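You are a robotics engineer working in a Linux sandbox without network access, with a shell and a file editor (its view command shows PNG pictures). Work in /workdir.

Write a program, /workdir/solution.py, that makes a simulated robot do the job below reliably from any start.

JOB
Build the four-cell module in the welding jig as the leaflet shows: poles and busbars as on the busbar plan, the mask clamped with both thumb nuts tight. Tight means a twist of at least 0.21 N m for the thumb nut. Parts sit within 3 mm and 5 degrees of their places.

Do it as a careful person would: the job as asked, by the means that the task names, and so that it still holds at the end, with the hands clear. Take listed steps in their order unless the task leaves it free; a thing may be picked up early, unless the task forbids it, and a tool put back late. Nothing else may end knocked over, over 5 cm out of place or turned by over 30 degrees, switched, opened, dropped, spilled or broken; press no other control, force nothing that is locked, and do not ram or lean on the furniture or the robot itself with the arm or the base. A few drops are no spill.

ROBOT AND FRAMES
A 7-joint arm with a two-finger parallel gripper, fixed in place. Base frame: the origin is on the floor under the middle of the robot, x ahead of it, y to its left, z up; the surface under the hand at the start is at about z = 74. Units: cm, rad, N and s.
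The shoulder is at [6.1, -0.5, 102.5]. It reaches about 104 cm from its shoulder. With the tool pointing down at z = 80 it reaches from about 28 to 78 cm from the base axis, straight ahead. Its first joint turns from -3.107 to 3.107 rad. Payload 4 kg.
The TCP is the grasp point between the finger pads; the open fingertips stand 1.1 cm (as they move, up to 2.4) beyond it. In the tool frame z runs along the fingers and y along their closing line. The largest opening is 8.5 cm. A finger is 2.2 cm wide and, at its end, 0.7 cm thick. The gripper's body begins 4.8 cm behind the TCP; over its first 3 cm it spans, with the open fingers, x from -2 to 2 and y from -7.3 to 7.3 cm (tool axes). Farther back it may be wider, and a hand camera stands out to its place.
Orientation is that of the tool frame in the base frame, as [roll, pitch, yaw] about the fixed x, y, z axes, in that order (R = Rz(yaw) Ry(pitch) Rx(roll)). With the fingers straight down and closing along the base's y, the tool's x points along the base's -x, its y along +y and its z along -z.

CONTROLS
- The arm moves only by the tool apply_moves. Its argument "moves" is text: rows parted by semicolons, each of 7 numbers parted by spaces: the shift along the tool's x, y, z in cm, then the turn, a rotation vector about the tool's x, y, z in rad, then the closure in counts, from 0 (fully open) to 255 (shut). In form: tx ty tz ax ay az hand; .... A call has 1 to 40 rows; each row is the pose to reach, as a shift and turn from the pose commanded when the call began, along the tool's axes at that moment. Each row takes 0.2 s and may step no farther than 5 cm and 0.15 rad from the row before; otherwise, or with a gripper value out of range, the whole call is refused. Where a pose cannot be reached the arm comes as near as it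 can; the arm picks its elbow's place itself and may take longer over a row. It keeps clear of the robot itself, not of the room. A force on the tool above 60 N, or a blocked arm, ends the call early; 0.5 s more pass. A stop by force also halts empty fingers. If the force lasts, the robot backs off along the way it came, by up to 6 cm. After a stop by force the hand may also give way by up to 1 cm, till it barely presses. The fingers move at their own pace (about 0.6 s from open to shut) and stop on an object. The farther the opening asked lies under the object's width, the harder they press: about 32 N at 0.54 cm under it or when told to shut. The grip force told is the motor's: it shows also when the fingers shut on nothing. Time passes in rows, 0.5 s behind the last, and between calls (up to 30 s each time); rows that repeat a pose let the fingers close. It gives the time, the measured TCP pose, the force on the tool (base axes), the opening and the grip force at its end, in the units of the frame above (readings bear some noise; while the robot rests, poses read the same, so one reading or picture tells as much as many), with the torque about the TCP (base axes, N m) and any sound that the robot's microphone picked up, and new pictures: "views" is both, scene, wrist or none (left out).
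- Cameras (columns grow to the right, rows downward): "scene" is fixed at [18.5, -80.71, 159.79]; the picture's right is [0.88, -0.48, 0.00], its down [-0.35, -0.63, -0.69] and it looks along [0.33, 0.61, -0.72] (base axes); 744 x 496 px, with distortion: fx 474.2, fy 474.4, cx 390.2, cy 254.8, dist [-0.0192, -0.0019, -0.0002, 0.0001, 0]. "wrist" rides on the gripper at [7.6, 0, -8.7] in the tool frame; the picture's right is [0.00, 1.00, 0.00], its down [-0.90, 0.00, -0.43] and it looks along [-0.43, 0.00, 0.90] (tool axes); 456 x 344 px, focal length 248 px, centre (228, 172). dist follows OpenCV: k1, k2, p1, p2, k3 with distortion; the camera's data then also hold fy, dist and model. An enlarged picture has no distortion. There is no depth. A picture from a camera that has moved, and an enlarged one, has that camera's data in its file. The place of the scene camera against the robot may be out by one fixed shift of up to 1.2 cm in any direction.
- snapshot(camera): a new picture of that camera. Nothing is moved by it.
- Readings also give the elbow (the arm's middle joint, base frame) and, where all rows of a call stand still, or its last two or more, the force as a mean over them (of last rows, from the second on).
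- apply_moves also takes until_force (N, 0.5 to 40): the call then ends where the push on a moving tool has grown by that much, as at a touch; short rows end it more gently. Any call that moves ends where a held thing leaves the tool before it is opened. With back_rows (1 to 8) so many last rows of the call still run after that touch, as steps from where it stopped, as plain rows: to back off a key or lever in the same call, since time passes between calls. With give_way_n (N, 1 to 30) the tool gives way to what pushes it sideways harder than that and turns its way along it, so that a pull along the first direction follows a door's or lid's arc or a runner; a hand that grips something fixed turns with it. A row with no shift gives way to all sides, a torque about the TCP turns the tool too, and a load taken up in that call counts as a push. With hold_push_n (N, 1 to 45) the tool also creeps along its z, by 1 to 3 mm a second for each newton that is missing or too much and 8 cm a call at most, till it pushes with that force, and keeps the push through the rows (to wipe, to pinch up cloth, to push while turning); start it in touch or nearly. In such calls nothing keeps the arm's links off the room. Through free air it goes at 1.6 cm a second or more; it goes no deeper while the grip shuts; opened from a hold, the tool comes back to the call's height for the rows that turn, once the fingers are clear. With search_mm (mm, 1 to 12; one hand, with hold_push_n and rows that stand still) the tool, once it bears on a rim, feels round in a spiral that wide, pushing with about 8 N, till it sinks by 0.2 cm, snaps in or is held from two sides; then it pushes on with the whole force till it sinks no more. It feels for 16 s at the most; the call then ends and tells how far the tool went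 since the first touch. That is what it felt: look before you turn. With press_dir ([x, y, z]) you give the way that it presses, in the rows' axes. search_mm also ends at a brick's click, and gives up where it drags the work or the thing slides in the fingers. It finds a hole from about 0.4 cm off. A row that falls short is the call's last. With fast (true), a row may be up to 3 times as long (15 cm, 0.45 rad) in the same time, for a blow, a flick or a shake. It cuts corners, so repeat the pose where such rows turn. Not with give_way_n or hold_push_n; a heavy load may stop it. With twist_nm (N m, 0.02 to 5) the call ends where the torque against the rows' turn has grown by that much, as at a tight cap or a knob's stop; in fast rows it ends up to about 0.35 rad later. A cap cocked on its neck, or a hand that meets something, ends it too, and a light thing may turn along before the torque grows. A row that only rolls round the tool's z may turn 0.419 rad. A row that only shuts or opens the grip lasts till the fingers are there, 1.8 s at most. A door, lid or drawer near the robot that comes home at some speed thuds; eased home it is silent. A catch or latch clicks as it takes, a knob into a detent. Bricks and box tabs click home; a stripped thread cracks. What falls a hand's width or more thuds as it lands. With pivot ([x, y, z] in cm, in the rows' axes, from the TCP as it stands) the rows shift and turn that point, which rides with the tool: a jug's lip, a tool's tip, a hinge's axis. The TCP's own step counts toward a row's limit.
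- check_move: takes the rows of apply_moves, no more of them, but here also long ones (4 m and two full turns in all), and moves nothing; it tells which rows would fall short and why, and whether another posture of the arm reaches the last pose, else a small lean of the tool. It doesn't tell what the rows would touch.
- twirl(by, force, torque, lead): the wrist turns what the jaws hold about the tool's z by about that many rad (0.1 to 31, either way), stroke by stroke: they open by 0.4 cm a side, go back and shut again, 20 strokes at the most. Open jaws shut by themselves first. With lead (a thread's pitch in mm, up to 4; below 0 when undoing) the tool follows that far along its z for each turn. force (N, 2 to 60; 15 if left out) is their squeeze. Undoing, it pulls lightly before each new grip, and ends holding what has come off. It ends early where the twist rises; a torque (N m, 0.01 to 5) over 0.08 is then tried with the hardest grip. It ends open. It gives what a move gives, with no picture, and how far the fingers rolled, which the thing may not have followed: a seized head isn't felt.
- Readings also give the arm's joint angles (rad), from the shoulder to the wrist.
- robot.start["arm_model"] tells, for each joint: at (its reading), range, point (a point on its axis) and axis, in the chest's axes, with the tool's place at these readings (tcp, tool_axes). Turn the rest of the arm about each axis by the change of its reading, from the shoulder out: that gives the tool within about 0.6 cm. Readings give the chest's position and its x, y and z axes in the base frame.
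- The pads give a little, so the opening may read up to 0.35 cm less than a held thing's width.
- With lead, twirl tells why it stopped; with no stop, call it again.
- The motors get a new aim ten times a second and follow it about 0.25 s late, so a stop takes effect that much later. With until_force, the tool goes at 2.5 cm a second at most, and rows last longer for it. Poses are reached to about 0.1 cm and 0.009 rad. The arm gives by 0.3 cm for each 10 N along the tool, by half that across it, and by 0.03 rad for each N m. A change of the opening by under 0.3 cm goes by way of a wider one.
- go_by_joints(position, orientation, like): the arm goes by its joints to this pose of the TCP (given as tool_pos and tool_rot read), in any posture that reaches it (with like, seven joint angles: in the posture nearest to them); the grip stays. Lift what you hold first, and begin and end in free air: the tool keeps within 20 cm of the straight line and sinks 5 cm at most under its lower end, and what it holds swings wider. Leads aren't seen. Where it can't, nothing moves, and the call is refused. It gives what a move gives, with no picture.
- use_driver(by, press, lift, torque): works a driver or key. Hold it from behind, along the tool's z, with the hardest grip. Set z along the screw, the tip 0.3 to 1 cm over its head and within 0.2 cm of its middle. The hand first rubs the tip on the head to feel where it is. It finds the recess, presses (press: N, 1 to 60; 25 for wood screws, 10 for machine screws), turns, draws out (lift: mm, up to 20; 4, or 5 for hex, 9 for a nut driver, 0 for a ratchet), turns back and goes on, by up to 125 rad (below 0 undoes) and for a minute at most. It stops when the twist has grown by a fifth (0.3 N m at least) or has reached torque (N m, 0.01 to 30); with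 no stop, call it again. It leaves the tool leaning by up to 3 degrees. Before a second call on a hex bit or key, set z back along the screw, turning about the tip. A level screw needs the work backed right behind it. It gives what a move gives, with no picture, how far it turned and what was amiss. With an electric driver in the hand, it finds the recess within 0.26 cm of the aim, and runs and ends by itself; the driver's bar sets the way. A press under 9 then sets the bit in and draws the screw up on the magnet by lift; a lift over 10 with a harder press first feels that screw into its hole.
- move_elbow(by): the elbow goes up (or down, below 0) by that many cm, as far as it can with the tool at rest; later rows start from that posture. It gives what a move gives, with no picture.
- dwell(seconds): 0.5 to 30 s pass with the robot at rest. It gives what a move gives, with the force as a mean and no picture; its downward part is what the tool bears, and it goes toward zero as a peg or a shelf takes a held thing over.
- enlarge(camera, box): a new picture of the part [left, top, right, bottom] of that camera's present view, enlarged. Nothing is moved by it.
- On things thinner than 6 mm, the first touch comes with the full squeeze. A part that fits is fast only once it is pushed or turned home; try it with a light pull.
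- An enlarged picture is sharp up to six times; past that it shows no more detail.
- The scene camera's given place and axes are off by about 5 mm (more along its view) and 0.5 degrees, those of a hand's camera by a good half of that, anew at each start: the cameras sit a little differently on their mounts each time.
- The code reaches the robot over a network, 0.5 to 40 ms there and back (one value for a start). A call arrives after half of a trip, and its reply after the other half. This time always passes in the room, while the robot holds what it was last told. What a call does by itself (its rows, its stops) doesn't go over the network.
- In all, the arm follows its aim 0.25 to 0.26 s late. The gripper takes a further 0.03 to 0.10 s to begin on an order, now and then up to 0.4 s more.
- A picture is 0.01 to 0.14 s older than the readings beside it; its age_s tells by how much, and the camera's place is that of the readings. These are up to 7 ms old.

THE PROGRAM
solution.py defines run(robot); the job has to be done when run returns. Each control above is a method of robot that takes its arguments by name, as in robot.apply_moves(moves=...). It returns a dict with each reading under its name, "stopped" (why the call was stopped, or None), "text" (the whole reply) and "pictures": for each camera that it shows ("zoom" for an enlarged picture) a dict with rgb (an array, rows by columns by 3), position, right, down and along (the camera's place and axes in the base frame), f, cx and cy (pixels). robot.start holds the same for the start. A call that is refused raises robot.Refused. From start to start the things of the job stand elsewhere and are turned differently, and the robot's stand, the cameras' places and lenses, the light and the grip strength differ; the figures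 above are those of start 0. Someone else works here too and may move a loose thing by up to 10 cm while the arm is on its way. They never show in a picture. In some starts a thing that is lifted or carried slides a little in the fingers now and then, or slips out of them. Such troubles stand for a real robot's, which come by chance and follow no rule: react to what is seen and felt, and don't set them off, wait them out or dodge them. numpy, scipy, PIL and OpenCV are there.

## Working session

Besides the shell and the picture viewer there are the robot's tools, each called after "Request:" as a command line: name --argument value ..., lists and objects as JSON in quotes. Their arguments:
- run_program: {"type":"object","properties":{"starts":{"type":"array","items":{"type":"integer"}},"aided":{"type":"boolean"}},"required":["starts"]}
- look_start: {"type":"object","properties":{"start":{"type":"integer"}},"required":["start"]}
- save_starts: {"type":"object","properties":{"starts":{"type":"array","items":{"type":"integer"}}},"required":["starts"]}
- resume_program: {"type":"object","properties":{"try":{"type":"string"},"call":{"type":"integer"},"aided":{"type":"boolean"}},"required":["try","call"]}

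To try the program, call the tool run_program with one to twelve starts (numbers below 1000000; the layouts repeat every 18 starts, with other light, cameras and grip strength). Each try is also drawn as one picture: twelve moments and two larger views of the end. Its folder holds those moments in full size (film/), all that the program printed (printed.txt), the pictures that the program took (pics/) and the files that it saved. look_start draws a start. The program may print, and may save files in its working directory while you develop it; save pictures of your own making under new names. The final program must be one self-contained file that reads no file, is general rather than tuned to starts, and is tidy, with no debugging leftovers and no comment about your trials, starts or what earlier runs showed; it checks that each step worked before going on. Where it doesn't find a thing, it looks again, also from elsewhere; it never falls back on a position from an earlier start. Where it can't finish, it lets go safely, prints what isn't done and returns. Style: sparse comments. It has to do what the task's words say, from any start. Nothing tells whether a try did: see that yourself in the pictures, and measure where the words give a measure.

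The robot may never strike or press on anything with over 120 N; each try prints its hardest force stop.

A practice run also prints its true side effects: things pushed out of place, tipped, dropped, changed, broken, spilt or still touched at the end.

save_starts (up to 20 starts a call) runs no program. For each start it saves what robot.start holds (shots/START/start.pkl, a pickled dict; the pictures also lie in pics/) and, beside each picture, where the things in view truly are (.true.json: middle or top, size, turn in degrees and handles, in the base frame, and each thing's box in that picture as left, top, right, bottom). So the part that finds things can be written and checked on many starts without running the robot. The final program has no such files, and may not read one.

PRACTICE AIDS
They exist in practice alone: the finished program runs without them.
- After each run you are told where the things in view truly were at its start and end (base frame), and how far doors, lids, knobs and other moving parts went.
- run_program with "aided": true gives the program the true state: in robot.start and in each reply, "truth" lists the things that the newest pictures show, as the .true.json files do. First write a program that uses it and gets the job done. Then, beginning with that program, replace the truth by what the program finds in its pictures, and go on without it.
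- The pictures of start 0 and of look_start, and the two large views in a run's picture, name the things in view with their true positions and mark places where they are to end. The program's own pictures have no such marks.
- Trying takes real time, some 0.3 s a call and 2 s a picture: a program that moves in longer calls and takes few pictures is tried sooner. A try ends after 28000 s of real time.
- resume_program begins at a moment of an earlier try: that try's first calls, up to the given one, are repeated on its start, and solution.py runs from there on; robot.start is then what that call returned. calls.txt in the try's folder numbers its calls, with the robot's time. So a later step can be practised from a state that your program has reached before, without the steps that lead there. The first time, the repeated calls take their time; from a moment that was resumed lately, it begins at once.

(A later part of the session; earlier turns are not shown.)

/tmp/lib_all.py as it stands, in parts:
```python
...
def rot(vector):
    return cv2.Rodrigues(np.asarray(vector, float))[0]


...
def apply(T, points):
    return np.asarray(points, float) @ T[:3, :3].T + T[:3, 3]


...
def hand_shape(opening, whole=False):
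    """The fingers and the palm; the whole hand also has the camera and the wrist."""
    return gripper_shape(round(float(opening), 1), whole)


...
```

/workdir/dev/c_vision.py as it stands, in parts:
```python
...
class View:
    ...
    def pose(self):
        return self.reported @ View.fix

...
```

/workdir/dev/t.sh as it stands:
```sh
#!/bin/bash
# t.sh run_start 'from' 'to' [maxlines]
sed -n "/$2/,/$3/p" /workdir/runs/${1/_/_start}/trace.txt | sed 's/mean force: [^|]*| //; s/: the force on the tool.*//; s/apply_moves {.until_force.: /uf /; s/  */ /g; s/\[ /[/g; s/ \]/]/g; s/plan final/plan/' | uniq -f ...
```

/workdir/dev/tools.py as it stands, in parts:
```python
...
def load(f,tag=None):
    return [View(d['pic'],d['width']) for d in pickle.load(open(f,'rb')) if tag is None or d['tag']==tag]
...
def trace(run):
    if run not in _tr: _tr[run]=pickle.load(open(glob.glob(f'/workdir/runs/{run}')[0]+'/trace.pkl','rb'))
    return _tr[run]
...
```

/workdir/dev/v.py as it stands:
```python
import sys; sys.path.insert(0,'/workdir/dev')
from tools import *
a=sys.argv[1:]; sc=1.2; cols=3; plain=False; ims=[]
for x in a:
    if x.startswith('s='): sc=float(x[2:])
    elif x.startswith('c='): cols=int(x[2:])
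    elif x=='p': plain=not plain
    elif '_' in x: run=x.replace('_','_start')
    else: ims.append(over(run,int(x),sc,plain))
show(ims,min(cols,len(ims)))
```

```bash
cd /workdir/dev; cat d_shapes.py; python - <<'E'
from tools import *
for f in sorted(glob.glob('/workdir/runs/018*/trace.pkl')):
    t=pickle.load(open(f,'rb'))
    if not t['states']: continue
    s=t['states'][max(t['states'])]
    b=s['border']; J=s['fixtures'][1][1]
    print(f.split('/')[3],b.min(0),b.max(0),'jig',J[:3,3],[ (n,T[:2,3].round(1)) for n,T,*_ in s['fixtures'][4:]])
E
```

```text
# ---------------------------------------------------------------- the things

GREEN, BLUE, RED, BLACK, CREAM, ORANGE, METAL, BRASS, COPPER, WHITE, HOLE, DARK, SHINY, EDGY, OPEN = range(15)
CELL_SEATS = (4.62, 1.54, -1.54, -4.62)
PLATE_SEATS = (7.22, -7.22)
SLOT_SEATS = (3.08, 0.0, -3.08)
POST_SEATS = (10.76, -10.76)
POLE_ROW = 1.6
WALL_TOP, STACK_TOP, BOSS_TOP, PIN_TOP, STUD_TOP = 4.44, 11.0, 11.4, 12.0, 14.95


@functools.cache
def gripper_shape(opening, whole):
    s = Shape("hand")
    tip, y = tip_reach(opening), opening / 2
    for k in (1, -1):
        s.block([-1.1, k * y, tip - 3.8], [1.1, k * (y + 0.7), tip])
        s.block([-0.8, k * y, tip - 3.8], [0.8, k * (y + 1.4), tip - 0.7])
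        s.block([-1.6, k * (y + 0.2), tip - 7], [1.6, k * (y + 3.0), tip - 3.8])
    span = 6.3 + 0.14 * opening
    s.block([-2, -span, -9.6], [2, span, -4.8])
    if whole:
        s.block([-3.8, -4.2, -20], [3.8, 4.2, -7.8])
        s.block([-5.7, -1.6, -12.4], [-3.7, 1.6, -8.5])
        s.block([3.7, -1.5, -13.3], [9.8, 1.5, -8.2])
        s.block([0, -4.6, -17.3], [7.7, 4.6, -13.3])
        s.block([-4.8, -4.8, -36], [4.8, 4.8, -20])
    return s.done()


def hand_shape(opening, whole=False):
    """The fingers and the palm; the whole hand also has the camera and the wrist."""
    return gripper_shape(round(float(opening), 1), whole)


def plain_shape(name, low, high):
    s = Shape(name)
    s.block(low, high)
    return s.done()


def jig_shape():
    s = Shape("jig", 0.5)
    s.box([-6.7, -13.4, -1.2], [5.0, 13.4, 0], 0.05, 0.5, bottom=False)
    s.paint(METAL, [-6, 10, 0], [4.5, 13, 0], EZ, 1.5)
    s.paint(METAL, [-6, -13, 0], [4.5, -10, 0], EZ, 1.5)
    s.paint(METAL, [-1.5, -7, 0], [1.5, 7, 0], EZ, 1.5)
    for x in (-6.34, -4.39):
        s.line([x, -6.16, 0], [x, 6.16, 0], EZ, weight=0.5)
    for y in (-6.16, 6.16):
        s.line([-6.34, y, 0], [-4.39, y, 0], EZ, weight=0.5)
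    for k, y in enumerate(CELL_SEATS):
        s.paint(BLACK if k % 2 else RED, [-6.1, y - 1.3, 0], [-4.6, y + 1.3, 0], EZ)
    for k in (1, -1):
        s.block([k * 3.17, -9.43, 0], [k * 3.97, 9.43, WALL_TOP])
        s.block([-3.17, k * 8.49, 0], [3.17, k * 9.43, WALL_TOP])
        s.paint(CREAM, [k * 3.5, -9, WALL_TOP], [k * 3.5, 9, WALL_TOP], EZ, 1)
        s.paint(CREAM, [-3, k * 8.96, WALL_TOP], [3, k * 8.96, WALL_TOP], EZ, 1)
        s.line([k * 3.97, -9.43, WALL_TOP], [k * 3.97, 9.43, WALL_TOP], EZ, k * EX, 0.1)
        s.line([-3.97, k * 9.43, WALL_TOP], [3.97, k * 9.43, WALL_TOP], EZ, k * EY, 0.1)
        s.line([-3.17, k * 8.49, WALL_TOP], [3.17, k * 8.49, WALL_TOP], EZ, -k * EY, 0.1)
        for m in (1, -1):
            s.line([k * 3.97, m * 9.43, 0], [k * 3.97, m * 9.43, WALL_TOP], k * EX, m * EY, 0.1)
            s.line([k * 3.17, m * 5.95, WALL_TOP], [k * 3.17, m * 8.49, WALL_TOP], EZ, -k * EX, 0.1)
            for near, far in ((0.22, 2.86), (3.3, 5.95)):
                s.block([k * 2.77, m * near, 0], [k * 3.17, m * far, WALL_TOP])
                s.line([k * 2.77, m * near, WALL_TOP], [k * 2.77, m * far, WALL_TOP], EZ, -k * EX, 0.08)
                s.line([k * 2.77, m * near, 0], [k * 2.77, m * near, WALL_TOP], -k * EX, -m * EY, 0.06, 0.5)
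                s.line([k * 2.77, m * far, 0], [k * 2.77, m * far, WALL_TOP], -k * EX, m * EY, 0.06, 0.5)
        s.rod(0, k * POST_SEATS[0], 0, 12.5, 0.88, 0.7)
        s.rod(0, k * POST_SEATS[0], 12.5, STUD_TOP, 0.375)
    return s.done()


def rack_shape():
    s = Shape("rack", 1.0)
    s.box([-10.98, -11.48, -0.8], [10.98, 11.48, 0], 0.15, bottom=False)
    s.paint(METAL, [-10.5, -11, 0], [10.5, 11, 0], EZ, 2.5)
    pockets = [(-6, y, 1.42) for y in (-7.5, -2.5, 2.5, 7.5)] + [(6, y, 1.27) for y in (3.5, 8.5)]
    for x, y, half in pockets + [(6, y, 0.2) for y in (-1.3, -5.1, -8.9)]:
        for k in (1, -1):
            s.box([x - 2.38, y + k * half, 0], [x + 2.38, y + k * (half + 0.5), 2.2], 0.05, 0.2, bottom=False)
    return s.done()


PEDESTALS = ((-4, 7.5), (-4, 0), (-4, -7.5), (-9, 7.5), (-9, 0))


def tray_shape():
    s = Shape("tray", 1.0)
    s.box([-13.48, -12.48, -0.8], [13.48, 12.48, 0], 0.15, bottom=False)
    s.paint(METAL, [-13, -12, 0], [13, 12, 0], EZ, 2.5)
    for x, y in PEDESTALS:
        s.block([x - 0.7, y - 1.8, 0], [x + 0.7, y + 1.8, 1.0])
    return s.done()


def sign_shape(name, width, height):
    """A board that leans back by 30 degrees: x runs up its face from the lower edge, z out of it."""
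    s = Shape(name, 1.2)
    y = width / 2
    s.block([0, -y, -8], [height, y, 0])
    s.line([0, -y, 0], [0, y, 0], EZ, -EX)
    s.paint(WHITE, [0.6, -y, 0], [0.6, y, 0], EZ, 3)
    s.paint(GREEN, [-1.2, -y, 1.2], [-1.2, y, 1.2], EZ, 3)
    for k in (1, -1):
        s.line([0, k * y, 0], [height, k * y, 0], EZ, k * EY)
        s.paint(WHITE, [0, k * (y - 0.6), 0], [height, k * (y - 0.6), 0], EZ, 2)
        s.paint(GREEN, [-1, k * (y + 1.2), 0], [7, k * (y + 1.2), 0], EZ, 0.8)
    return s.done()


def upright_shape(name, thickness, width, height, colour, radius):
    s = Shape(name)
    x, y = thickness / 2, width / 2
    s.box([-x, -y, 0], [x, y, height], radius)
    for k in (1, -1):
        s.paint(colour, [k * x, 0.2 - y, 0.2], [k * x, y - 0.2, height - 0.2], k * EX, 1.8)
        if thickness > 1:
            s.paint(colour, [0.2 - x, k * y, 0.2], [x - 0.2, k * y, height - 2], k * EY, 1.3)
            s.rod(0, k * POLE_ROW, height, BOSS_TOP, 0.54, 0, 0.5)
            s.rod(0, k * POLE_ROW, BOSS_TOP, PIN_TOP, 0.25, 0.5, 0)
    return s


def cell_shape():
    s = upright_shape("cell", 2.7, 5.4, STACK_TOP, BLUE, 0.17)
    s.line([-1.23, 0.48, STACK_TOP], [1.23, 0.48, STACK_TOP], EZ)
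    s.paint(BLUE, [-1.1, -2.5, 0], [1.1, 2.5, 0], -EZ, 1.3)
    for k in (1, -1):
        s.paint(RED, [k * 0.9, 0.6, STACK_TOP], [k * 0.9, 2.5, STACK_TOP], EZ)
    s.paint(RED, [-0.7, 2.7, 9.7], [0.7, 2.7, 10.5], EY)
    return s.done()


def plate_shape():
    s = upright_shape("end plate", 2.4, 6.2, STACK_TOP, BLACK, 0.12)
    s.paint(BLACK, [-1, -2.9, 0], [1, 2.9, 0], -EZ, 1.3)
    s.paint(BLACK, [-1, -0.8, STACK_TOP], [1, 0.8, STACK_TOP], EZ, 0.9)
    for k, normal in itertools.product((1, -1), (EZ, EX, -EX)):
        s.paint(BRASS, [0, k * POLE_ROW - 0.3, 11.35], [0, k * POLE_ROW + 0.3, 11.35], normal, 0.3)
    return s.done()


def separator_shape():
    s = upright_shape("separator", 0.3, 6.2, 9.8, CREAM, 0.03)
    s.paint(CREAM, [0, -3, 9.8], [0, 3, 9.8], EZ, 1.5)
    for k in (1, -1):
        s.paint(CREAM, [0, k * 3.1, 4.5], [0, k * 3.1, 9.6], k * EY, 1.7)
    return s.done()


def pole_places():
    return [np.array([x, y, 0]) for x in CELL_SEATS + PLATE_SEATS for y in (POLE_ROW, -POLE_ROW)]


def cover_shape():
    s = Shape("cover")
    s.box([-8.4, -2.7, 0], [8.4, 2.7, 0.4], 0.02)
    for z, normal in ((0.4, EZ), (0, -EZ)):
        for place in pole_places():
            s.ring(place + z * EZ, 0.65, normal, -1, 8)
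        s.paint(ORANGE, [-8.4, -0.6, z], [8.4, 0.6, z], normal, 0.8)
        for y in (-2.45, 2.45):
            s.paint(ORANGE, [-8.4, y, z], [8.4, y, z], normal, 1.5)
    return s.done()


def mask_shape():
    s = Shape("mask")
    s.box([-12.2, -2.7, 1.3], [12.2, 2.7, 1.9], 0.02)
    s.block([-7.8, -2.15, 0], [7.8, 2.15, 1.3])
    for place in pole_places():
        s.ring(place + 1.9 * EZ, 0.4, EZ, -1, 8)
        s.paint(HOLE, place + 1.9 * EZ, place + 1.9 * EZ, EZ)
    for x in POST_SEATS:
        s.ring(np.array([x, 0, 1.9]), 0.43, EZ, -1, 10)
    for k in (1, -1):
        s.paint(METAL, [0, -0.8, 1.9], [k * 9.6, 0.8, 1.9], EZ, 1.6)
        s.paint(METAL, [k * 8.5, -2.7, 1.9], [k * 12.2, 2.7, 1.9], EZ, 2.4)
    return s.done()


def busbar_shape(name, length, span, colour, sleeve):
    s = Shape(name, 0.25)
    s.box([-length / 2, -0.9, 0], [length / 2, 0.9, 0.15], 0.02)
    s.block([-0.445, -0.9, 0.15], [0.445, 0.9, 1.1])
    for k in (1, -1):
        for z, normal in ((0.15, EZ), (0, -EZ)):
            s.ring(np.array([k * span, 0, z]), 0.36, normal, -1, 10)
            for y in (-0.62, 0.62):
                s.paint(colour, [k * 0.6, y, z], [k * length / 2, y, z], normal, 0.5)
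        s.line([k * 0.445, -0.9, 1.13], [k * 0.445, 0.9, 1.13], EZ, k * EX, 0.44)
        s.paint(sleeve, [k * 0.445, -0.8, 0.3], [k * 0.445, 0.8, 0.8], k * EX, 0.4)
        arch = [(0.445, 0.15), (0.445, 0.69), (0.36, 0.95), (0.15, 1.11), (-0.15, 1.11), (-0.36, 0.95),
                (-0.445, 0.69), (-0.445, 0.15)]
        for (x0, z0), (x1, z1) in zip(arch, arch[1:]):
            s.line([x0, k * 0.9, z0], [x1, k * 0.9, z1], k * EY, unit([z1 - z0, 0, x0 - x1]), weight=0.7)
    s.paint(sleeve, [-0.3, -0.8, 1.1], [0.3, 0.8, 1.1], EZ, 0.35)
    return s.done()


def nut_shape():
    """A knurled head on a narrow collar."""
    s = Shape("thumb nut", 0.25)
    s.rod(0, 0, 0.6, 1.68, 1.37, 1, 0)
    s.rod(0, 0, 0, 0.6, 0.89, 1, 0)
    s.ring(1.68 * EZ, 1.32, EZ, 1, 24)
    s.ring(0.6 * EZ, 1.36, -EZ, 1, 24)
    s.ring(0 * EZ, 0.89, -EZ, 1, 18)
    for z, normal in ((1.68, EZ), (0, -EZ)):
        s.ring(z * EZ, 0.42, normal, -1, 12)
    for out in (heading(k * PI / 4) for k in range(8)):
        for place, normal in ((0.9 * out + 1.68 * EZ, EZ), (0.66 * out, -EZ), (1.37 * out + 1.14 * EZ, out)):
            s.paint(BRASS, place, place, normal)
    return s.done()


TABLE, DOT = plain_shape("table", [-100, -120, -20], [100, 120, 0]), plain_shape("dot", [-0.01] * 3, [0.01] * 3)
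JIG, RACK, TRAY = jig_shape(), rack_shape(), tray_shape()
LEAFLET, PLAN = sign_shape("leaflet", 42, 30), sign_shape("plan", 30, 21.2)
CELL, PLATE, SEPARATOR = cell_shape(), plate_shape(), separator_shape()
COVER, MASK, NUT = cover_shape(), mask_shape(), nut_shape()
LINK = busbar_shape("link busbar", 4.68, 1.54, SHINY, SHINY)
RED_BAR = busbar_shape("red end busbar", 4.15, 1.3, COPPER, RED)
BLACK_BAR = busbar_shape("black end busbar", 4.15, 1.3, COPPER, DARK)
BUSBARS = (RED_BAR, BLACK_BAR, LINK)
STOCK = {CELL: 4, PLATE: 2, COVER: 1, SEPARATOR: 3, MASK: 1, NUT: 2, RED_BAR: 1, BLACK_BAR: 1, LINK: 3}
018_start36 [ 36. -68.] [95. 55.] jig [60.961 -5.938 75.207] [('leaflet', array([ 78.4, -51.7])), ('plan', array([86.8,  0.6]))]
018_start37 [ 36. -73.] [95. 50.] jig [ 60.993 -10.986  75.2  ] [('leaflet', array([ 84.2, -49.5])), ('plan', array([83.5, -8.2]))]
018_start38 [ 22. -68.] [91. 56.] jig [45.991 -6.017 75.195] [('leaflet', array([68.3,  7.7])), ('plan', array([ 64.7, -42.4]))]
018_start40 [ 27. -78.] [95. 45.] jig [ 51.021 -16.063  75.132] [('leaflet', array([ 76.1, -61.1])), ('plan', array([71.2, -9.3]))]
018_start41 [ 31. -73.] [95. 50.] jig [ 55.984 -10.979  75.176] [('leaflet', array([78. , -4.2])), ('plan', array([ 74.8, -45.5]))]
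018_start42 [ 31. -68.] [95. 56.] jig [55.944 -5.995 75.181] [('leaflet', array([78.8,  3. ])), ('plan', array([ 81.2, -39.2]))]
018_start44 [ 36. -63.] [95. 60.] jig [60.996 -0.967 75.192] [('leaflet', array([82.6, 14. ])), ('plan', array([ 85.1, -34.6]))]
018_start45 [ 32. -68.] [95. 55.] jig [56.06  -6.015 75.173] [('leaflet', array([76.8, 10.2])), ('plan', array([ 82.1, -30. ]))]
018_start47 [ 36. -68.] [95. 55.] jig [60.965 -6.012 75.188] [('leaflet', array([80.1, 11.6])), ('plan', array([ 81.9, -40.3]))]
018_start48 [ 27. -63.] [95. 60.] jig [50.905 -1.021 75.157] [('leaflet', array([74.4,  9.3])), ('plan', array([ 77.7, -29.8]))]
018_start51 [ 31. -73.] [95. 50.] jig [ 55.966 -10.937  75.172] [('leaflet', array([ 79.2, -51.8])), ('plan', array([79.3,  8.8]))]
```

View /workdir/runs/018_start41/film/11_580s.png

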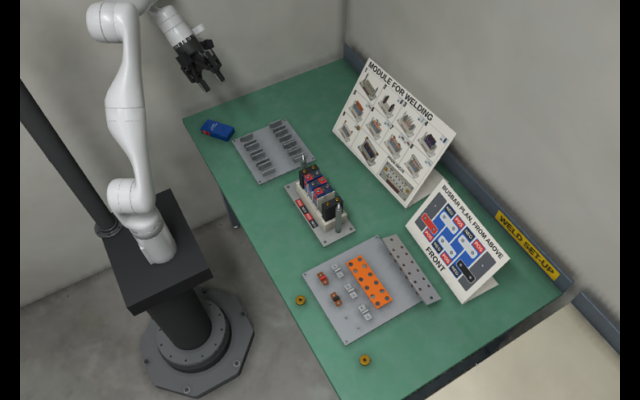

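```bash
cd /workdir/dev; cat c_vision.py; python v.py s=1.0 c=3 018_40 156 159 167 > /dev/null; python - <<'E'
from tools import *
def maxy(T,w):
    s=hand_shape(w,True); P=np.concatenate([apply(T,k[:3]+k[3:6]*np.array(list(itertools.product((1,-1),repeat=3)))) for k in s.blocks]); return P[:,1].max()
print('37',maxy(pose([53.58,43.78,96.93],rot(np.radians([116,122.3,-2.4]))),8.5),'edge 50')
E
W=200 ./t.sh 018_40 '#286' '#337' 50
```

```text
# ---------------------------------------------------------------- pictures and shapes

class View:
    """One wrist picture. `fix` is the camera's true pose against the one it reports."""

    fix = np.eye(4)
    gain = np.ones(3)

    def __init__(self, picture, opening):
        self.rgb = picture["rgb"]
        self.f = picture["f"]
        self.centre = np.array([picture["cx"], picture["cy"]]) - 0.5
        self.size = np.array(self.rgb.shape[1::-1])
        self.reported = pose(picture["position"], axes(picture["along"], np.array(picture["down"])))
        self.tool = self.reported @ inv(CAMERA_MOUNT)
        self.opening = opening
        self.cache = {}

    @property
    def pose(self):
        return self.reported @ View.fix

    @property
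    def eye(self):
        return self.pose[:3, 3]

    def project(self, points):
        local = apply(inv(self.pose), points)
        depth = np.maximum(local[..., 2], 1e-3)
        return local[..., :2] / depth[..., None] * self.f + self.centre, depth

    def rays(self, pixels):
        flat = (np.asarray(pixels, float) - self.centre) / self.f
        return unit(np.concatenate([flat, np.ones_like(flat[..., :1])], -1)) @ self.pose[:3, :3].T

    def on_level(self, pixels, height):
        rays = self.rays(pixels)
        return self.eye + rays * ((height - self.eye[2]) / np.minimum(rays[..., 2], -1e-3))[..., None]

    def inside(self, pixels, border=2):
        return np.all((pixels >= border) & (pixels <= self.size - 1 - border), axis=-1)

    def smooth(self):
        if "smooth" not in self.cache:
            self.cache["smooth"] = cv2.GaussianBlur(16 * np.sqrt(self.rgb.astype(np.float32) + 4), (0, 0), 0.7)
        return self.cache["smooth"]


def sample(image, pixels):
    """Bilinear values of an image at an array of pixel positions."""
    flat = pixels.reshape(-1, 2).astype(np.float32)
    padded = np.zeros((-(-max(len(flat), 1) // 256) * 256, 2), np.float32)
    padded[:len(flat)] = flat
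    values = cv2.remap(image, padded.reshape(-1, 256, 2), None, cv2.INTER_LINEAR, borderMode=cv2.BORDER_REPLICATE)
    return values.reshape((-1,) + image.shape[2:])[:len(flat)].reshape(pixels.shape[:-1] + image.shape[2:])


class Shape:
    """A thing's edges, its solid blocks and its coloured faces, in its own frame."""

    def __init__(self, name, step=0.4):
        self.name, self.step = name, step
        self.rows, self.blocks, self.spots = [], [], []

    def add(self, points, tangents, a, b, radius, weight, side=0):
        count = len(points)
        columns = [np.broadcast_to(v, (count, 3)) for v in (points, tangents, a, b)]
        self.rows.append(np.hstack(columns + [np.tile([radius, weight, side], (count, 1))]))

    def spread(self, p, q, margin):
        p, q = np.asarray(p, float), np.asarray(q, float)
        length = np.linalg.norm(q - p)
        count = max(1, int(length / self.step + 0.37))
        marks = margin + (np.arange(count) + 0.5) / count * (length - 2 * margin)
        return p + marks[:, None] * unit(q - p), unit(q - p)

    def line(self, p, q, a, b=None, radius=0.0, weight=1.0):
        """An edge between faces with normals a and b, or a painted line on face a."""
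        self.add(*self.spread(p, q, radius), a, a if b is None else b, radius, weight)

    def ring(self, centre, radius, normal=EZ, wall=0, count=12, weight=1.0):
        """A circle on a face: the rim of a boss (wall 1), of a hole (-1) or a painted one."""
        out = np.array([heading(2 * PI * (i + 0.5) / count) for i in range(count)])
        self.add(centre + radius * out, np.cross(EZ, out), normal, wall * out if wall else normal, 0, weight)

    def sides(self, p, q, radius, weight=1.0):
        """The two outlines of a round bar."""
        for side in (1, -1):
            self.add(*self.spread(p, q, 0), EZ, EZ, radius, weight, side)

    def block(self, low, high, round_=False):
        low, high = np.minimum(low, high), np.maximum(low, high)
        self.blocks.append(np.r_[(low + high) / 2, (high - low) / 2, round_])

    def box(self, low, high, radius=0.0, weight=1.0, bottom=True):
        self.block(low, high)
        corners = np.sort([low, high], axis=0)
        for k, i, j in itertools.product(range(3), (0, 1), (0, 1)):
            m, n = (k + 1) % 3, (k + 2) % 3
            p = corners[0].copy()
            p[m], p[n] = corners[i, m], corners[j, n]
            q = p.copy()
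            q[k] = corners[1, k]
            a, b = np.eye(3)[m] * (2 * i - 1), np.eye(3)[n] * (2 * j - 1)
            if bottom or min(a[2], b[2]) > -1:
                self.line(p, q, a, b, radius, weight)

    def rod(self, x, y, low, high, radius, weight=1.0, cap=1.0):
        self.block([x - radius, y - radius, low], [x + radius, y + radius, high], True)
        if weight:
            self.sides([x, y, low], [x, y, high], radius, weight)
        if cap:
            self.ring(np.array([x, y, high]), radius, EZ, 1, weight=cap)

    def paint(self, colour, low, high, normal, step=0.6):
        ranges = [a + (np.arange(n) + 0.5) / n * (b - a)
                  for a, b in zip(low, high) for n in [max(1, round(abs(b - a) / step))]]
        points = np.array(list(itertools.product(*ranges)))
        self.spots.append(np.hstack([points, np.tile(np.r_[normal, colour], (len(points), 1))]))

    def done(self):
        self.rows = np.vstack(self.rows) if self.rows else np.zeros((0, 15))
        self.spots = np.vstack(self.spots) if self.spots else np.zeros((0, 7))
        self.blocks = np.array(self.blocks)
        self.halves = self.blocks[:, 3:6] * (1 - self.blocks[:, 6:] * [0.18, 0.18, 0])
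        self.low = (self.blocks[:, :3] - self.blocks[:, 3:6]).min(0)
        self.high = (self.blocks[:, :3] + self.blocks[:, 3:6]).max(0)
        self.middle = (self.low + self.high) / 2
        self.radius = np.linalg.norm(self.high - self.low) / 2
        return self


class Body:
    """A shape at a pose: in the base frame, or in the tool frame while it is held."""

    def __init__(self, shape, T, held=False):
        self.shape, self.T, self.held = shape, T, held
        self.score = 0.0

    def seen_from(self, view):
        return view.tool @ self.T if self.held else self.T

    @property
    def middle(self):
        return apply(self.T, self.shape.middle)


def clearance(shape, poses, bodies, cap=3.0):
    """For each pose of the shape, its gap to the nearest of the bodies (below zero where they overlap)."""
    poses = np.reshape(poses, (-1, 4, 4))
    result = np.full(len(poses), float(cap))
    halves = shape.halves
    middles = poses[:, :3, :3] @ shape.middle + poses[:, :3, 3]
    for body in bodies:
        spans = np.linalg.norm(middles - body.middle, axis=1)
        near = np.flatnonzero(spans < shape.radius + body.shape.radius + cap)
        if not len(near):
            continue
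        local = inv(body.T) @ poses[near]
        centres = shape.blocks[:, :3] @ local[:, :3, :3].transpose(0, 2, 1) + local[:, None, :3, 3]
        extents = halves @ np.abs(local[:, :3, :3]).transpose(0, 2, 1)
        apart = centres[:, :, None] - body.shape.blocks[:, :3]
        gaps = (np.abs(apart) - extents[:, :, None] - body.shape.halves).max(3)
        p, i, k = np.nonzero(gaps < cap)
        R, t, a, b = local[p, :3, :3], apart[p, i, k], body.shape.halves[k], halves[i]
        Q = np.abs(R)
        faces = np.abs(np.einsum("ni,nij->nj", t, R)) - np.einsum("ni,nij->nj", a, Q) - b
        one, two = [1, 2, 0], [2, 0, 1]
        edges = (np.abs(t[:, two, None] * R[:, one] - t[:, one, None] * R[:, two])
                 - a[:, one, None] * Q[:, two] - a[:, two, None] * Q[:, one]
                 - b[:, None, one] * Q[:, :, two] - b[:, None, two] * Q[:, :, one])
        edges = np.where(Q < 0.999, edges / np.sqrt(np.maximum(1 - Q * Q, 1e-6)), -np.inf)
        np.minimum.at(result, near[p], np.maximum(gaps[p, i, k], np.maximum(faces.max(1), edges.max((1, 2)))))
    return result


def lowest(shape, T):
    return np.min(apply(T, shape.blocks[:, :3])[:, 2] - shape.blocks[:, 3:6] @ np.abs(T[2, :3]))


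def blocked(points, eye, shape, T, grow):
    """Which points the shape hides from the eye."""
    back = inv(T)
    start, end = apply(back, points), apply(back, eye)
    hidden = np.zeros(len(points), bool)
    way = end - start
    share = np.clip(np.sum((shape.middle - start) * way, 1) / np.sum(way * way, 1), 0, 1)
    near = np.linalg.norm(start + share[:, None] * way - shape.middle, axis=1) < shape.radius + abs(grow) * 2
    if not near.any():
        return hidden
    way = way[near]
    skip = (0.04 + 2.5 * max(grow, 0)) / np.linalg.norm(way, axis=1)[:, None]
    way = np.where(np.abs(way) < 1e-9, 1e-9, way)[:, None]
    start = start[near, None] - shape.blocks[:, :3]
    half = np.maximum(shape.blocks[:, 3:6] + grow, 1e-3)
    a, b = (-half - start) / way, (half - start) / way
    enter, leave = np.minimum(a, b).max(2), np.maximum(a, b).min(2)
    rods = shape.blocks[:, 6] > 0
    if rods.any():
        s, w = start[:, rods, :2], way[..., :2]
        ww = np.sum(w * w, 2)
        mid = -np.sum(s * w, 2) / ww
        spare = mid ** 2 - (np.sum(s * s, 2) - half[rods, 0] ** 2) / ww
        chord = np.where(spare > 0, np.sqrt(np.abs(spare)), -1)
        enter[:, rods] = np.maximum(enter[:, rods], mid - chord)
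        leave[:, rods] = np.minimum(leave[:, rods], mid + chord)
    hidden[near] = np.any(np.minimum(leave, 1) > np.maximum(enter, skip), axis=1)
    return hidden


def in_sight(points, view, others, own=None):
    """Which points lie in the picture and are hidden neither by the hand nor by the other bodies."""
    pixels, depth = view.project(points)
    clear = view.inside(pixels) & (depth > 2)
    screens = [(hand_shape(view.opening), view.tool, 0.05)]
    screens += [(body.shape, body.seen_from(view), -0.02 if body is own else 0.04) for body in others
                if body.shape is not TABLE]
    for shape, T, grow in screens:
        if clear.any():
            clear[clear] = ~blocked(points[clear], view.eye, shape, T, grow)
    return clear


def outline(shape, T, eye):
    """The shape's edge points as seen from the eye, in its own frame: points, tangents and weights."""
    rows = shape.rows
    points, tangents, a, b = rows[:, 0:3], rows[:, 3:6], rows[:, 6:9], rows[:, 9:12]
    radius, weight, side = rows[:, 12:13], rows[:, 13], rows[:, 14:15]
    sight = unit(apply(inv(T), eye) - points)
    front_a, front_b = np.sum(a * sight, 1), np.sum(b * sight, 1)
    across = np.cross(tangents, sight)
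    slant = np.linalg.norm(across, axis=1)
    across = unit(across)
    painted = np.sum(a * b, 1) > 0.99
    crease = (front_a > 0) & (front_b > 0) & ~painted
    out = np.where(crease[:, None], unit(a + b), across * np.sign(np.sum(across * (a + b), 1))[:, None])
    moved = np.where(side != 0, points + radius * side * across, points + radius * (out - a - b))
    shows = (side[:, 0] != 0) | (np.maximum(front_a, front_b) > 0.15)
    return moved, tangents, weight * shows * (slant > 0.2) * np.where(crease, 0.3, 1.0)


class Edges:
    """The steps in a picture that lie near a body's predicted edges."""

    def __init__(self, body, view, scene, reach):
        self.body, self.view = body, view
        T = body.seen_from(view)
        points, tangents, weight = outline(body.shape, T, view.eye)
        keep = weight > 0
        keep[keep] = in_sight(apply(T, points[keep]), view, [b for b in scene if b is not body] + [body], body)
        self.index = np.flatnonzero(keep)
        self.points, self.weight = points[keep], weight[keep]
        self.count = len(self.points)
        if not self.count:
            return
        pixels, depth = view.project(apply(T, self.points))
        along = unit(view.project(apply(T, self.points + 0.01 * tangents[keep]))[0] - pixels)
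        self.pixels, self.normal, self.scale = pixels, along[:, ::-1] * [1, -1], depth / view.f
        span = int(np.clip(reach / self.scale.min(), 2, 45)) + 2
        offsets = np.arange(-span, span + 1.0)
        grid = pixels[:, None] + offsets[:, None] * self.normal[:, None]
        profile = sum(sample(view.smooth(), grid + s * along[:, None]) for s in (-1.5, 0, 1.5)) / 3
        slope = np.linalg.norm(profile[:, 2:] - profile[:, :-2], axis=2) / 2
        left, mid, right = slope[:, :-2], slope[:, 1:-1], slope[:, 2:]
        place = offsets[2:-2] + 0.5 * (left - right) / np.minimum(left - 2 * mid + right, -1e-6)
        peak = (mid > left) & (mid >= right) & (mid > 2.0) & view.inside(grid[:, 2:-2], 1)
        peak &= np.abs(place) <= np.maximum(reach / self.scale, 2)[:, None]
        strength = np.where(peak, mid, 0)
        best = np.argsort(-strength, axis=1)[:, :4]
        self.strength, self.place = (np.take_along_axis(v, best, 1) for v in (strength, place))
        self.trust = np.sqrt(self.strength / (self.strength[:, :1] + 1e-6)) * np.minimum(self.strength / 6, 1)

    def misses(self, tolerance):
        """World points, their distances (cm) from the likeliest steps, and how far these count."""
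        world = apply(self.body.seen_from(self.view), self.points)
        moved = np.sum((self.view.project(world)[0] - self.pixels) * self.normal, 1)
        miss = (moved[:, None] - self.place) * self.scale[:, None]
        width = np.maximum(tolerance, 0.6 * self.scale)[:, None]
        liking = self.trust / (1 + (miss / width) ** 2)
        pick = np.argmax(liking, 1)[:, None]
        miss, liking = (np.take_along_axis(v, pick, 1)[:, 0] for v in (miss, liking))
        return world, miss, liking

    def pull(self, world):
        """Change of the miss for a shift of each world point."""
        camera = self.view.pose
        local = apply(inv(camera), world)
        tilt = -np.sum(self.normal * local[:, :2], 1) / local[:, 2]
        return np.column_stack([self.normal, tilt]) @ camera[:3, :3].T


FREE = np.array([2.0, 2.0, 2.0, 0.5, 0.5, 0.5])
LEVEL = np.array([2.0, 2.0, 0.05, 0.001, 0.001, 0.5])
RESTING = np.array([2.0, 2.0, 0.01, 0.001, 0.001, 0.5])
MOUNT = np.array([0.3, 0.3, 0.3, 0.006, 0.006, 0.006])


def offset(T, origin, about):
    return np.r_[apply(T, about) - apply(origin, about), rotvec(T[:3, :3] @ origin[:3, :3].T)]


def fit(bodies, views, scene=(), reaches=(0.5, 0.25, 0.12), slack=FREE, anchors=None, calibrate=False):
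    """Moves the bodies (and, to calibrate, the camera) till their edges lie on those in the pictures.

    `slack` is how far each of a pose's six numbers may be expected to lie from the anchor pose.
    Each body's score becomes the share of its edges that were found.
    """
    anchors = anchors or [body.T.copy() for body in bodies]
    size = 6 * len(bodies) + 6
    stiffness = np.r_[np.tile(slack, len(bodies)), MOUNT if calibrate else np.full(6, 1e-7)] ** -2.0
    found = []
    for reach in reaches:
        found = [(i, Edges(body, view, scene, reach)) for i, body in enumerate(bodies) for view in views]
        found = [(i, edges) for i, edges in found if edges.count]
        for tolerance in reach * np.array([0.7, 0.45, 0.3, 0.25]):
            drift = [offset(body.T, anchor, body.shape.middle) for body, anchor in zip(bodies, anchors)]
            drift.append(offset(View.fix, np.eye(4), np.zeros(3)) * calibrate)
            H, g = np.diag(stiffness), stiffness * np.concatenate(drift)
            for i, edges in found:
                world, miss, liking = edges.misses(tolerance)
                pull, body, view = edges.pull(world), bodies[i], edges.view
                frame = view.tool[:3, :3] if body.held else np.eye(3)
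                lever = world - apply(body.seen_from(view), body.shape.middle)
                J = np.zeros((edges.count, size))
                J[:, 6 * i:6 * i + 6] = np.hstack([pull @ frame, np.cross(lever, pull) @ frame])
                frame = view.reported[:3, :3]
                J[:, -6:] = -np.hstack([pull @ frame, np.cross(world - view.eye, pull) @ frame])
                weight = edges.weight * liking ** 2 / (0.06 ** 2 + edges.scale ** 2)
                H += J.T @ (J * weight[:, None])
                g += J.T @ (weight * miss)
            step = -np.linalg.solve(H, g).reshape(-1, 6)
            for body, change in zip(bodies, step):
                body.T = shifted(turned(body.T, change[3:], body.middle), change[:3])
            if calibrate:
                View.fix = pose(View.fix[:3, 3] + step[-1, :3], rot(step[-1, 3:]) @ View.fix[:3, :3])
    for i, body in enumerate(bodies):
        mine = [edges for j, edges in found if j == i]
        body.evidence = sum(edges.weight.sum() for edges in mine)
        body.score = sum(edges.weight @ edges.misses(0.06)[2] for edges in mine) / (body.evidence + 3)
    return found

37 55.61697772339509 edge 50
 452.6 #286 hold [-0.14 -0.02 10.05] pitch 1.5 0.84 jig [13.27 5.55 2.67] up [1.71 -0.29] yaw 79.9 w 0.27 F [-0.1 0.2 0.1]
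 456.3 #288 uf 3} [64.39 -10.48 84.91] F [0.3 -0.3 -0.6] w 0.27 stopped in row 3
 459.6 #290 left at [13.48 5.57 -0.27] r[0.1 0. 79.8]
 459.6 #290 look_again 
 479.8 #303 confirm cell True [60.44 -21.58 73.93] r[0. -0. -89.] 0.61
 479.8 #303 STEP 4 separator
 479.8 #303 take separator[64.5 -10.48 73.94] r[0.1 0. 79.8] 
 479.8 #303 plan True open 2.5/0.3 run 3.4 lean 0.00/0.00 spin 0.00 merit 2.60 to [51.02 -19.14 75.13] r[0. 0. 90.]
 487.6 #306 confirm separator False [64.5 -10.48 73.94] r[0.1 0. 79.8] 0.00
 487.6 #306 TROUBLE take the separator is no longer where it was
 487.6 #306 recover 
 487.6 #306 look_again 
 507.1 #319 confirm cell True [60.49 -21.55 73.93] r[-0. -0. -89.] 0.60
 507.1 #319 confirm separator False [64.5 -10.48 73.94] r[0.1 0. 79.8] 0.00
 507.1 #319 seek separator 1 616 ['[64.41 -10.37 74.09] r[-61.7 73.8 61.7] 0.83'] cpu 2
 507.1 #319 STEP 4 separator
 507.1 #319 take separator[64.41 -10.37 74.09] r[-61.7 73.8 61.7] 
 507.1 #319 plan False open 8.4/6.2 run 2.3 lean 0.20/0.20 spin -1.40 merit 2.00 to [67.96 31.04 74.08] r[-100.8 41.8 100.8]
 517.0 #322 confirm separator True [64.4 -10.22 74.04] r[-62.1 74.3 61.5] 0.86
 517.0 #322 plan False open 8.4/6.2 run 2.3 lean 0.19/0.20 spin -1.42 merit 2.00 to [67.96 31.04 74.08] r[-100.8 41.8 100.8]
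 524.3 #326 confirm separator True [64.42 -10.18 74.02] r[-62.1 74.2 61.4] 0.87
 524.3 #326 confirm separator True [64.4 -10.2 74.02] r[-62.1 74.1 61.3] 0.88
 529.9 #329 set_down 
 536.2 #332 hold [5.38 -0.01 1.03] pitch -100.8 0.87 jig [16.9 47.03 2.75] up [-40.57 40.45] yaw 110.9 w 6.2 F [0. 0. -0.5]
 540.8 #334 uf 3} [64.28 34.65 76.02] F [1.2 0.5 0.1] w 6.2 stopped in row 8
 544.1 #336 left at [16.91 47.11 -1.12] r[-100.9 41.7 100.7]
 544.1 #336 take separator[67.89 31.06 74.1] r[-100.9 41.7 100.8] 
 544.1 #336 plan True open 8.4/6.2 run 1.7 lean 0.95/0.62 spin -2.18 merit 0.39 to [51.02 -19.14 75.13] r[0. 0. 90.]
 547.8 #337 apply_moves {} [60.12 34.83 95.61] F [0.2 0.7 0.5] w 7.78 joints allow a turn about the tool's z of: [1.745, -4.712] | the wrist leant on something, up to 44 N | hardest press of base, tru
```

View /tmp/a.png

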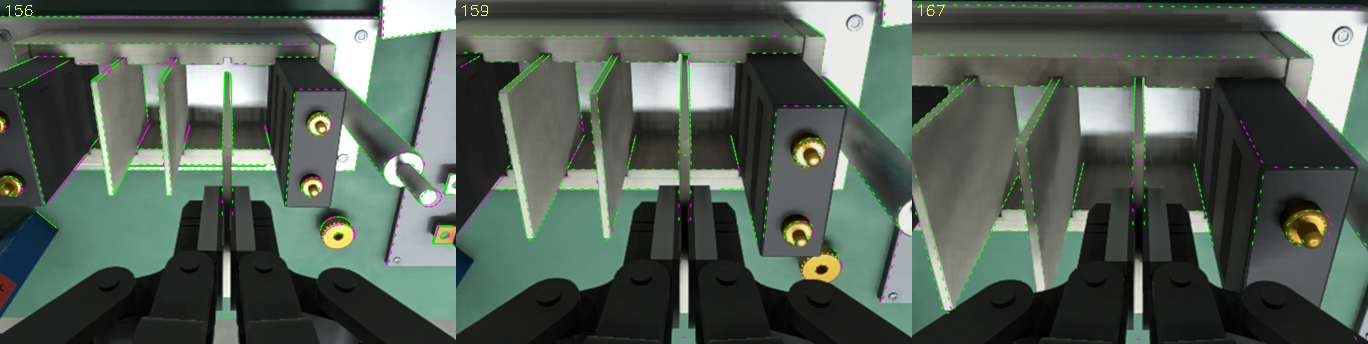

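```bash
cd /workdir/dev; echo ==44; W=330 ./t.sh 018_44 'clamp' 'END' 40 | sed 's/joints allow[^|]*|//'; echo ==38;  W=260 ./t.sh 018_38 'STEP 16' 'END' 90 | sed 's/joints allow[^|]*|//' | grep -v -E "hold|confirm|plan "
```

```text
==44
1207.5 #524 clamp
1207.5 #524 reach_for thumb nut[60.99 -11.74 88.75] r[0. 0. 0.]
1227.9 #525 twirl {'by': 15.7, 'force': 15, 'torque': 0.07, 'lead': 1.25} [60.99 -11.78 91.37] F [-0.4 0. 0.2] w 3.96 fingers rolled: 2.321 | strokes: 3 | stopped: the twist at the wrist rose to the torque asked for
1240.6 #526 twirl {'by': -4.0, 'force': 15, 'torque': 0.32, 'lead': -1.25} [60.98 -11.81 91.42] F [-0.7 -0.4 0.1] w 4.08 fingers rolled: -3.997 | strokes: 2
1240.6 #526 reach_for thumb nut[61. 9.78 88.95] r[0. 0. 0.]
1291.8 #531 twirl {'by': 15.7, 'force': 15, 'torque': 0.32, 'lead': 1.25} [60.99 9.74 91.42] F [0.6 -1.1 -0.6] w 3.99 fingers rolled: 8.709 | strokes: 5 | stopped: the twist at the wrist rose to the torque asked for
1291.8 #531 reach_for thumb nut[60.99 -11.74 88.79] r[0. 0. 0.]
1317.8 #536 twirl {'by': 15.7, 'force': 15, 'torque': 0.32, 'lead': 1.25} [61.04 -11.76 91.4] F [-0.4 0.1 -0.2] w 4.01 fingers rolled: 2.566 | strokes: 3 | stopped: the twist at the wrist rose to the torque asked for
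1317.8 #536 reach_for thumb nut[61. 9.78 88.77] r[0. 0. 0.]
1392.5 #541 twirl {'by': 15.7, 'force': 15, 'torque': 0.32, 'lead': 1.25} [61.01 9.84 91.32] F [-0.2 0.2 -0.6] w 4.19 fingers rolled: 5.847 | strokes: 8 | stopped: the twist at the wrist rose to the torque asked for
1392.5 #541 reach_for thumb nut[60.99 -11.74 88.73] r[0. 0. 0.]
1413.1 #546 twirl {'by': 15.7, 'force': 15, 'torque': 0.32, 'lead': 1.25} [61.04 -11.81 91.42] F [0.6 1.1 0.3] w 4.2 fingers rolled: 0.384 | strokes: 2 | stopped: the twist at the wrist rose to the torque asked for
1415.8 #548 END real 3702 cpu 334
==38
 909.3 #539 STEP 16 thumb nut
 909.3 #539 take thumb nut[24.84 -28.41 74.23] r[19. 18.5 83.1] 
 941.2 #547 uf 8} [26.88 -29.05 76.77] F [0.9 -0.1 3.5] w 4.88 stopped in row 38
 942.4 #548 TROUBLE take the fingers met something beside the thumb nut
 942.4 #548 recover 
 942.4 #548 look_again 
 961.9 #561 STEP 16 thumb nut
 961.9 #561 take thumb nut[25.37 -28.5 74.] r[0. 0. 88.2] 
1009.8 #571 set_down 
1021.5 #576 uf 3} [59.86 -15.61 76.8] F [0. 1.1 0.] w 2.6 stopped in row 8
1024.8 #578 left at [13.5 -9.56 -1.2] r[0.1 -0.2 -112.7]
1024.8 #578 take thumb nut[59.5 -15.56 74.] r[0.1 -0.2 -112.7] 
1046.7 #588 hover 
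1053.3 #591 insert 
1059.3 #596 uf 5.0} [46. 4.78 92.29] F [0.1 0.5 -1.2] w 2.72 stopped in row 3
1059.3 #596 lowered to -0.03
1060.7 #597 left at [0.03 10.79 14.37] r[0.7 -0.7 120.2]
1060.7 #597 run_down thumb nut[46.01 4.77 89.56] r[0.7 -0.7 120.3] 
1061.7 #599 nut gap 0.98 score 0.64 tool [0.01 0.03 3.65]
1061.7 #599 reach_for thumb nut[45.99 4.74 89.63] r[0. 0. 0.]
1134.6 #600 twirl {'by': 15.7, 'force': 15, 'torque': 0.07, 'lead': 1.25} [46.02 4.78 91.86] F [0.4 -1.1 0.2] w 4.08 fingers rolled: 14.835 | strokes: 6
1135.6 #602 nut gap 0.58 score 0.83 tool [0.03 0.03 3.22]
1135.6 #602 reach_for thumb nut[45.99 4.74 89.22] r[0. 0. 0.]
1195.4 #603 twirl {'by': 15.7, 'force': 15, 'torque': 0.07, 'lead': 1.25} [46.01 4.81 91.64] F [-0.5 1. 0.1] w 3.88 fingers rolled: 12.566 | strokes: 5
1196.4 #605 nut gap 0.32 score 0.82 tool [0.02 0.06 3.]
1196.4 #605 STEP 17 thumb nut
1196.4 #605 take thumb nut[26.93 -38. 76.47] r[-76.8 -162.8 -0.] 
1226.4 #615 hover 
1231.4 #618 insert 
1239.7 #626 uf 5.0} [46.05 -16.68 92.13] F [-2. -2. 0.5] w 2.81 stopped in row 5
1239.7 #626 lowered to -0.18
1241.0 #627 left at [-0.06 -10.81 14.22] r[0.3 0.4 -150.1]
1241.0 #627 run_down thumb nut[45.96 -16.82 89.42] r[0.2 0.4 -150.] 
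1242.0 #629 nut gap 0.89 score 0.75 tool [0.22 0.15 3.5]
1242.0 #629 reach_for thumb nut[46.01 -16.78 89.53] r[0. 0. 0.]
1308.7 #630 twirl {'by': 15.7, 'force': 15, 'torque': 0.07, 'lead': 1.25} [46.05 -16.74 91.82] F [0.5 -1.3 -0.3] w 4.16 fingers rolled: 15.708 | strokes: 6
1309.7 #632 nut gap 0.59 score 0.73 tool [0.03 0.03 3.16]
1309.7 #632 reach_for thumb nut[46.01 -16.78 89.23] r[0. 0. 0.]
1378.2 #633 twirl {'by': 15.7, 'force': 15, 'torque': 0.07, 'lead': 1.25} [46.12 -16.85 91.51] F [-0.8 -0.2 0.2] w 4.21 fingers rolled: 14.661 | strokes: 6
1379.3 #635 nut gap 0.33 score 0.88 tool [0.1 -0.08 2.86]
1379.3 #635 clamp
1379.3 #635 reach_for thumb nut[46.01 -16.78 88.98] r[0. 0. 0.]
1443.2 #636 twirl {'by': 15.7, 'force': 15, 'torque': 0.07, 'lead': 1.25} [46.05 -16.75 91.39] F [-0.1 -0.4 -0.3] w 3.88 fingers rolled: 9.652 | strokes: 6 | stopped: the twist at the wrist rose to the torque asked for
1455.9 #637 twirl {'by': -4.0, 'force': 15, 'torque': 0.32, 'lead': -1.25} [46.04 -16.77 91.44] F [0.4 -0.2 0.3] w 4.01 fingers rolled: -3.997 | strokes: 2
1455.9 #637 reach_for thumb nut[45.99 4.74 88.96] r[0. 0. 0.]
1524.8 #642 twirl {'by': 15.7, 'force': 15, 'torque': 0.32, 'lead': 1.25} [46.06 4.84 91.35] F [0.8 -0.3 0.6] w 3.94 fingers rolled: 12.025 | strokes: 6 | stopped: it turns too hard, or the strokes slip, at about 0.28 N m
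1536.6 #643 twirl {'by': 15.7, 'force': 15, 'torque': 0.32, 'lead': 1.25} [46.06 4.86 91.33] F [-0.4 -0.3 0.2] w 3.91 fingers rolled: 0.017 | strokes: 2 | stopped: the twist at the wrist rose to the torque asked for
1536.6 #643 reach_for thumb nut[46.01 -16.78 88.87] r[0. 0. 0.]
1561.6 #648 twirl {'by': 15.7, 'force': 15, 'torque': 0.32, 'lead': 1.25} [46.08 -16.79 91.45] F [-1.2 0.7 0.4] w 3.89 fingers rolled: 0.785 | strokes: 2 | stopped: the twist at the wrist rose to the torque asked for
1561.6 #648 reach_for thumb nut[45.99 4.74 88.72] r[0. 0. 0.]
1579.5 #653 twirl {'by': 15.7, 'force': 15, 'torque': 0.32, 'lead': 1.25} [46.02 4.85 91.5] F [-0.2 -0.1 -0.1] w 4.05 fingers rolled: 0.017 | strokes: 2 | stopped: the twist at the wrist rose to the torque asked for
1582.2 #655 END real 3914 cpu 432
```

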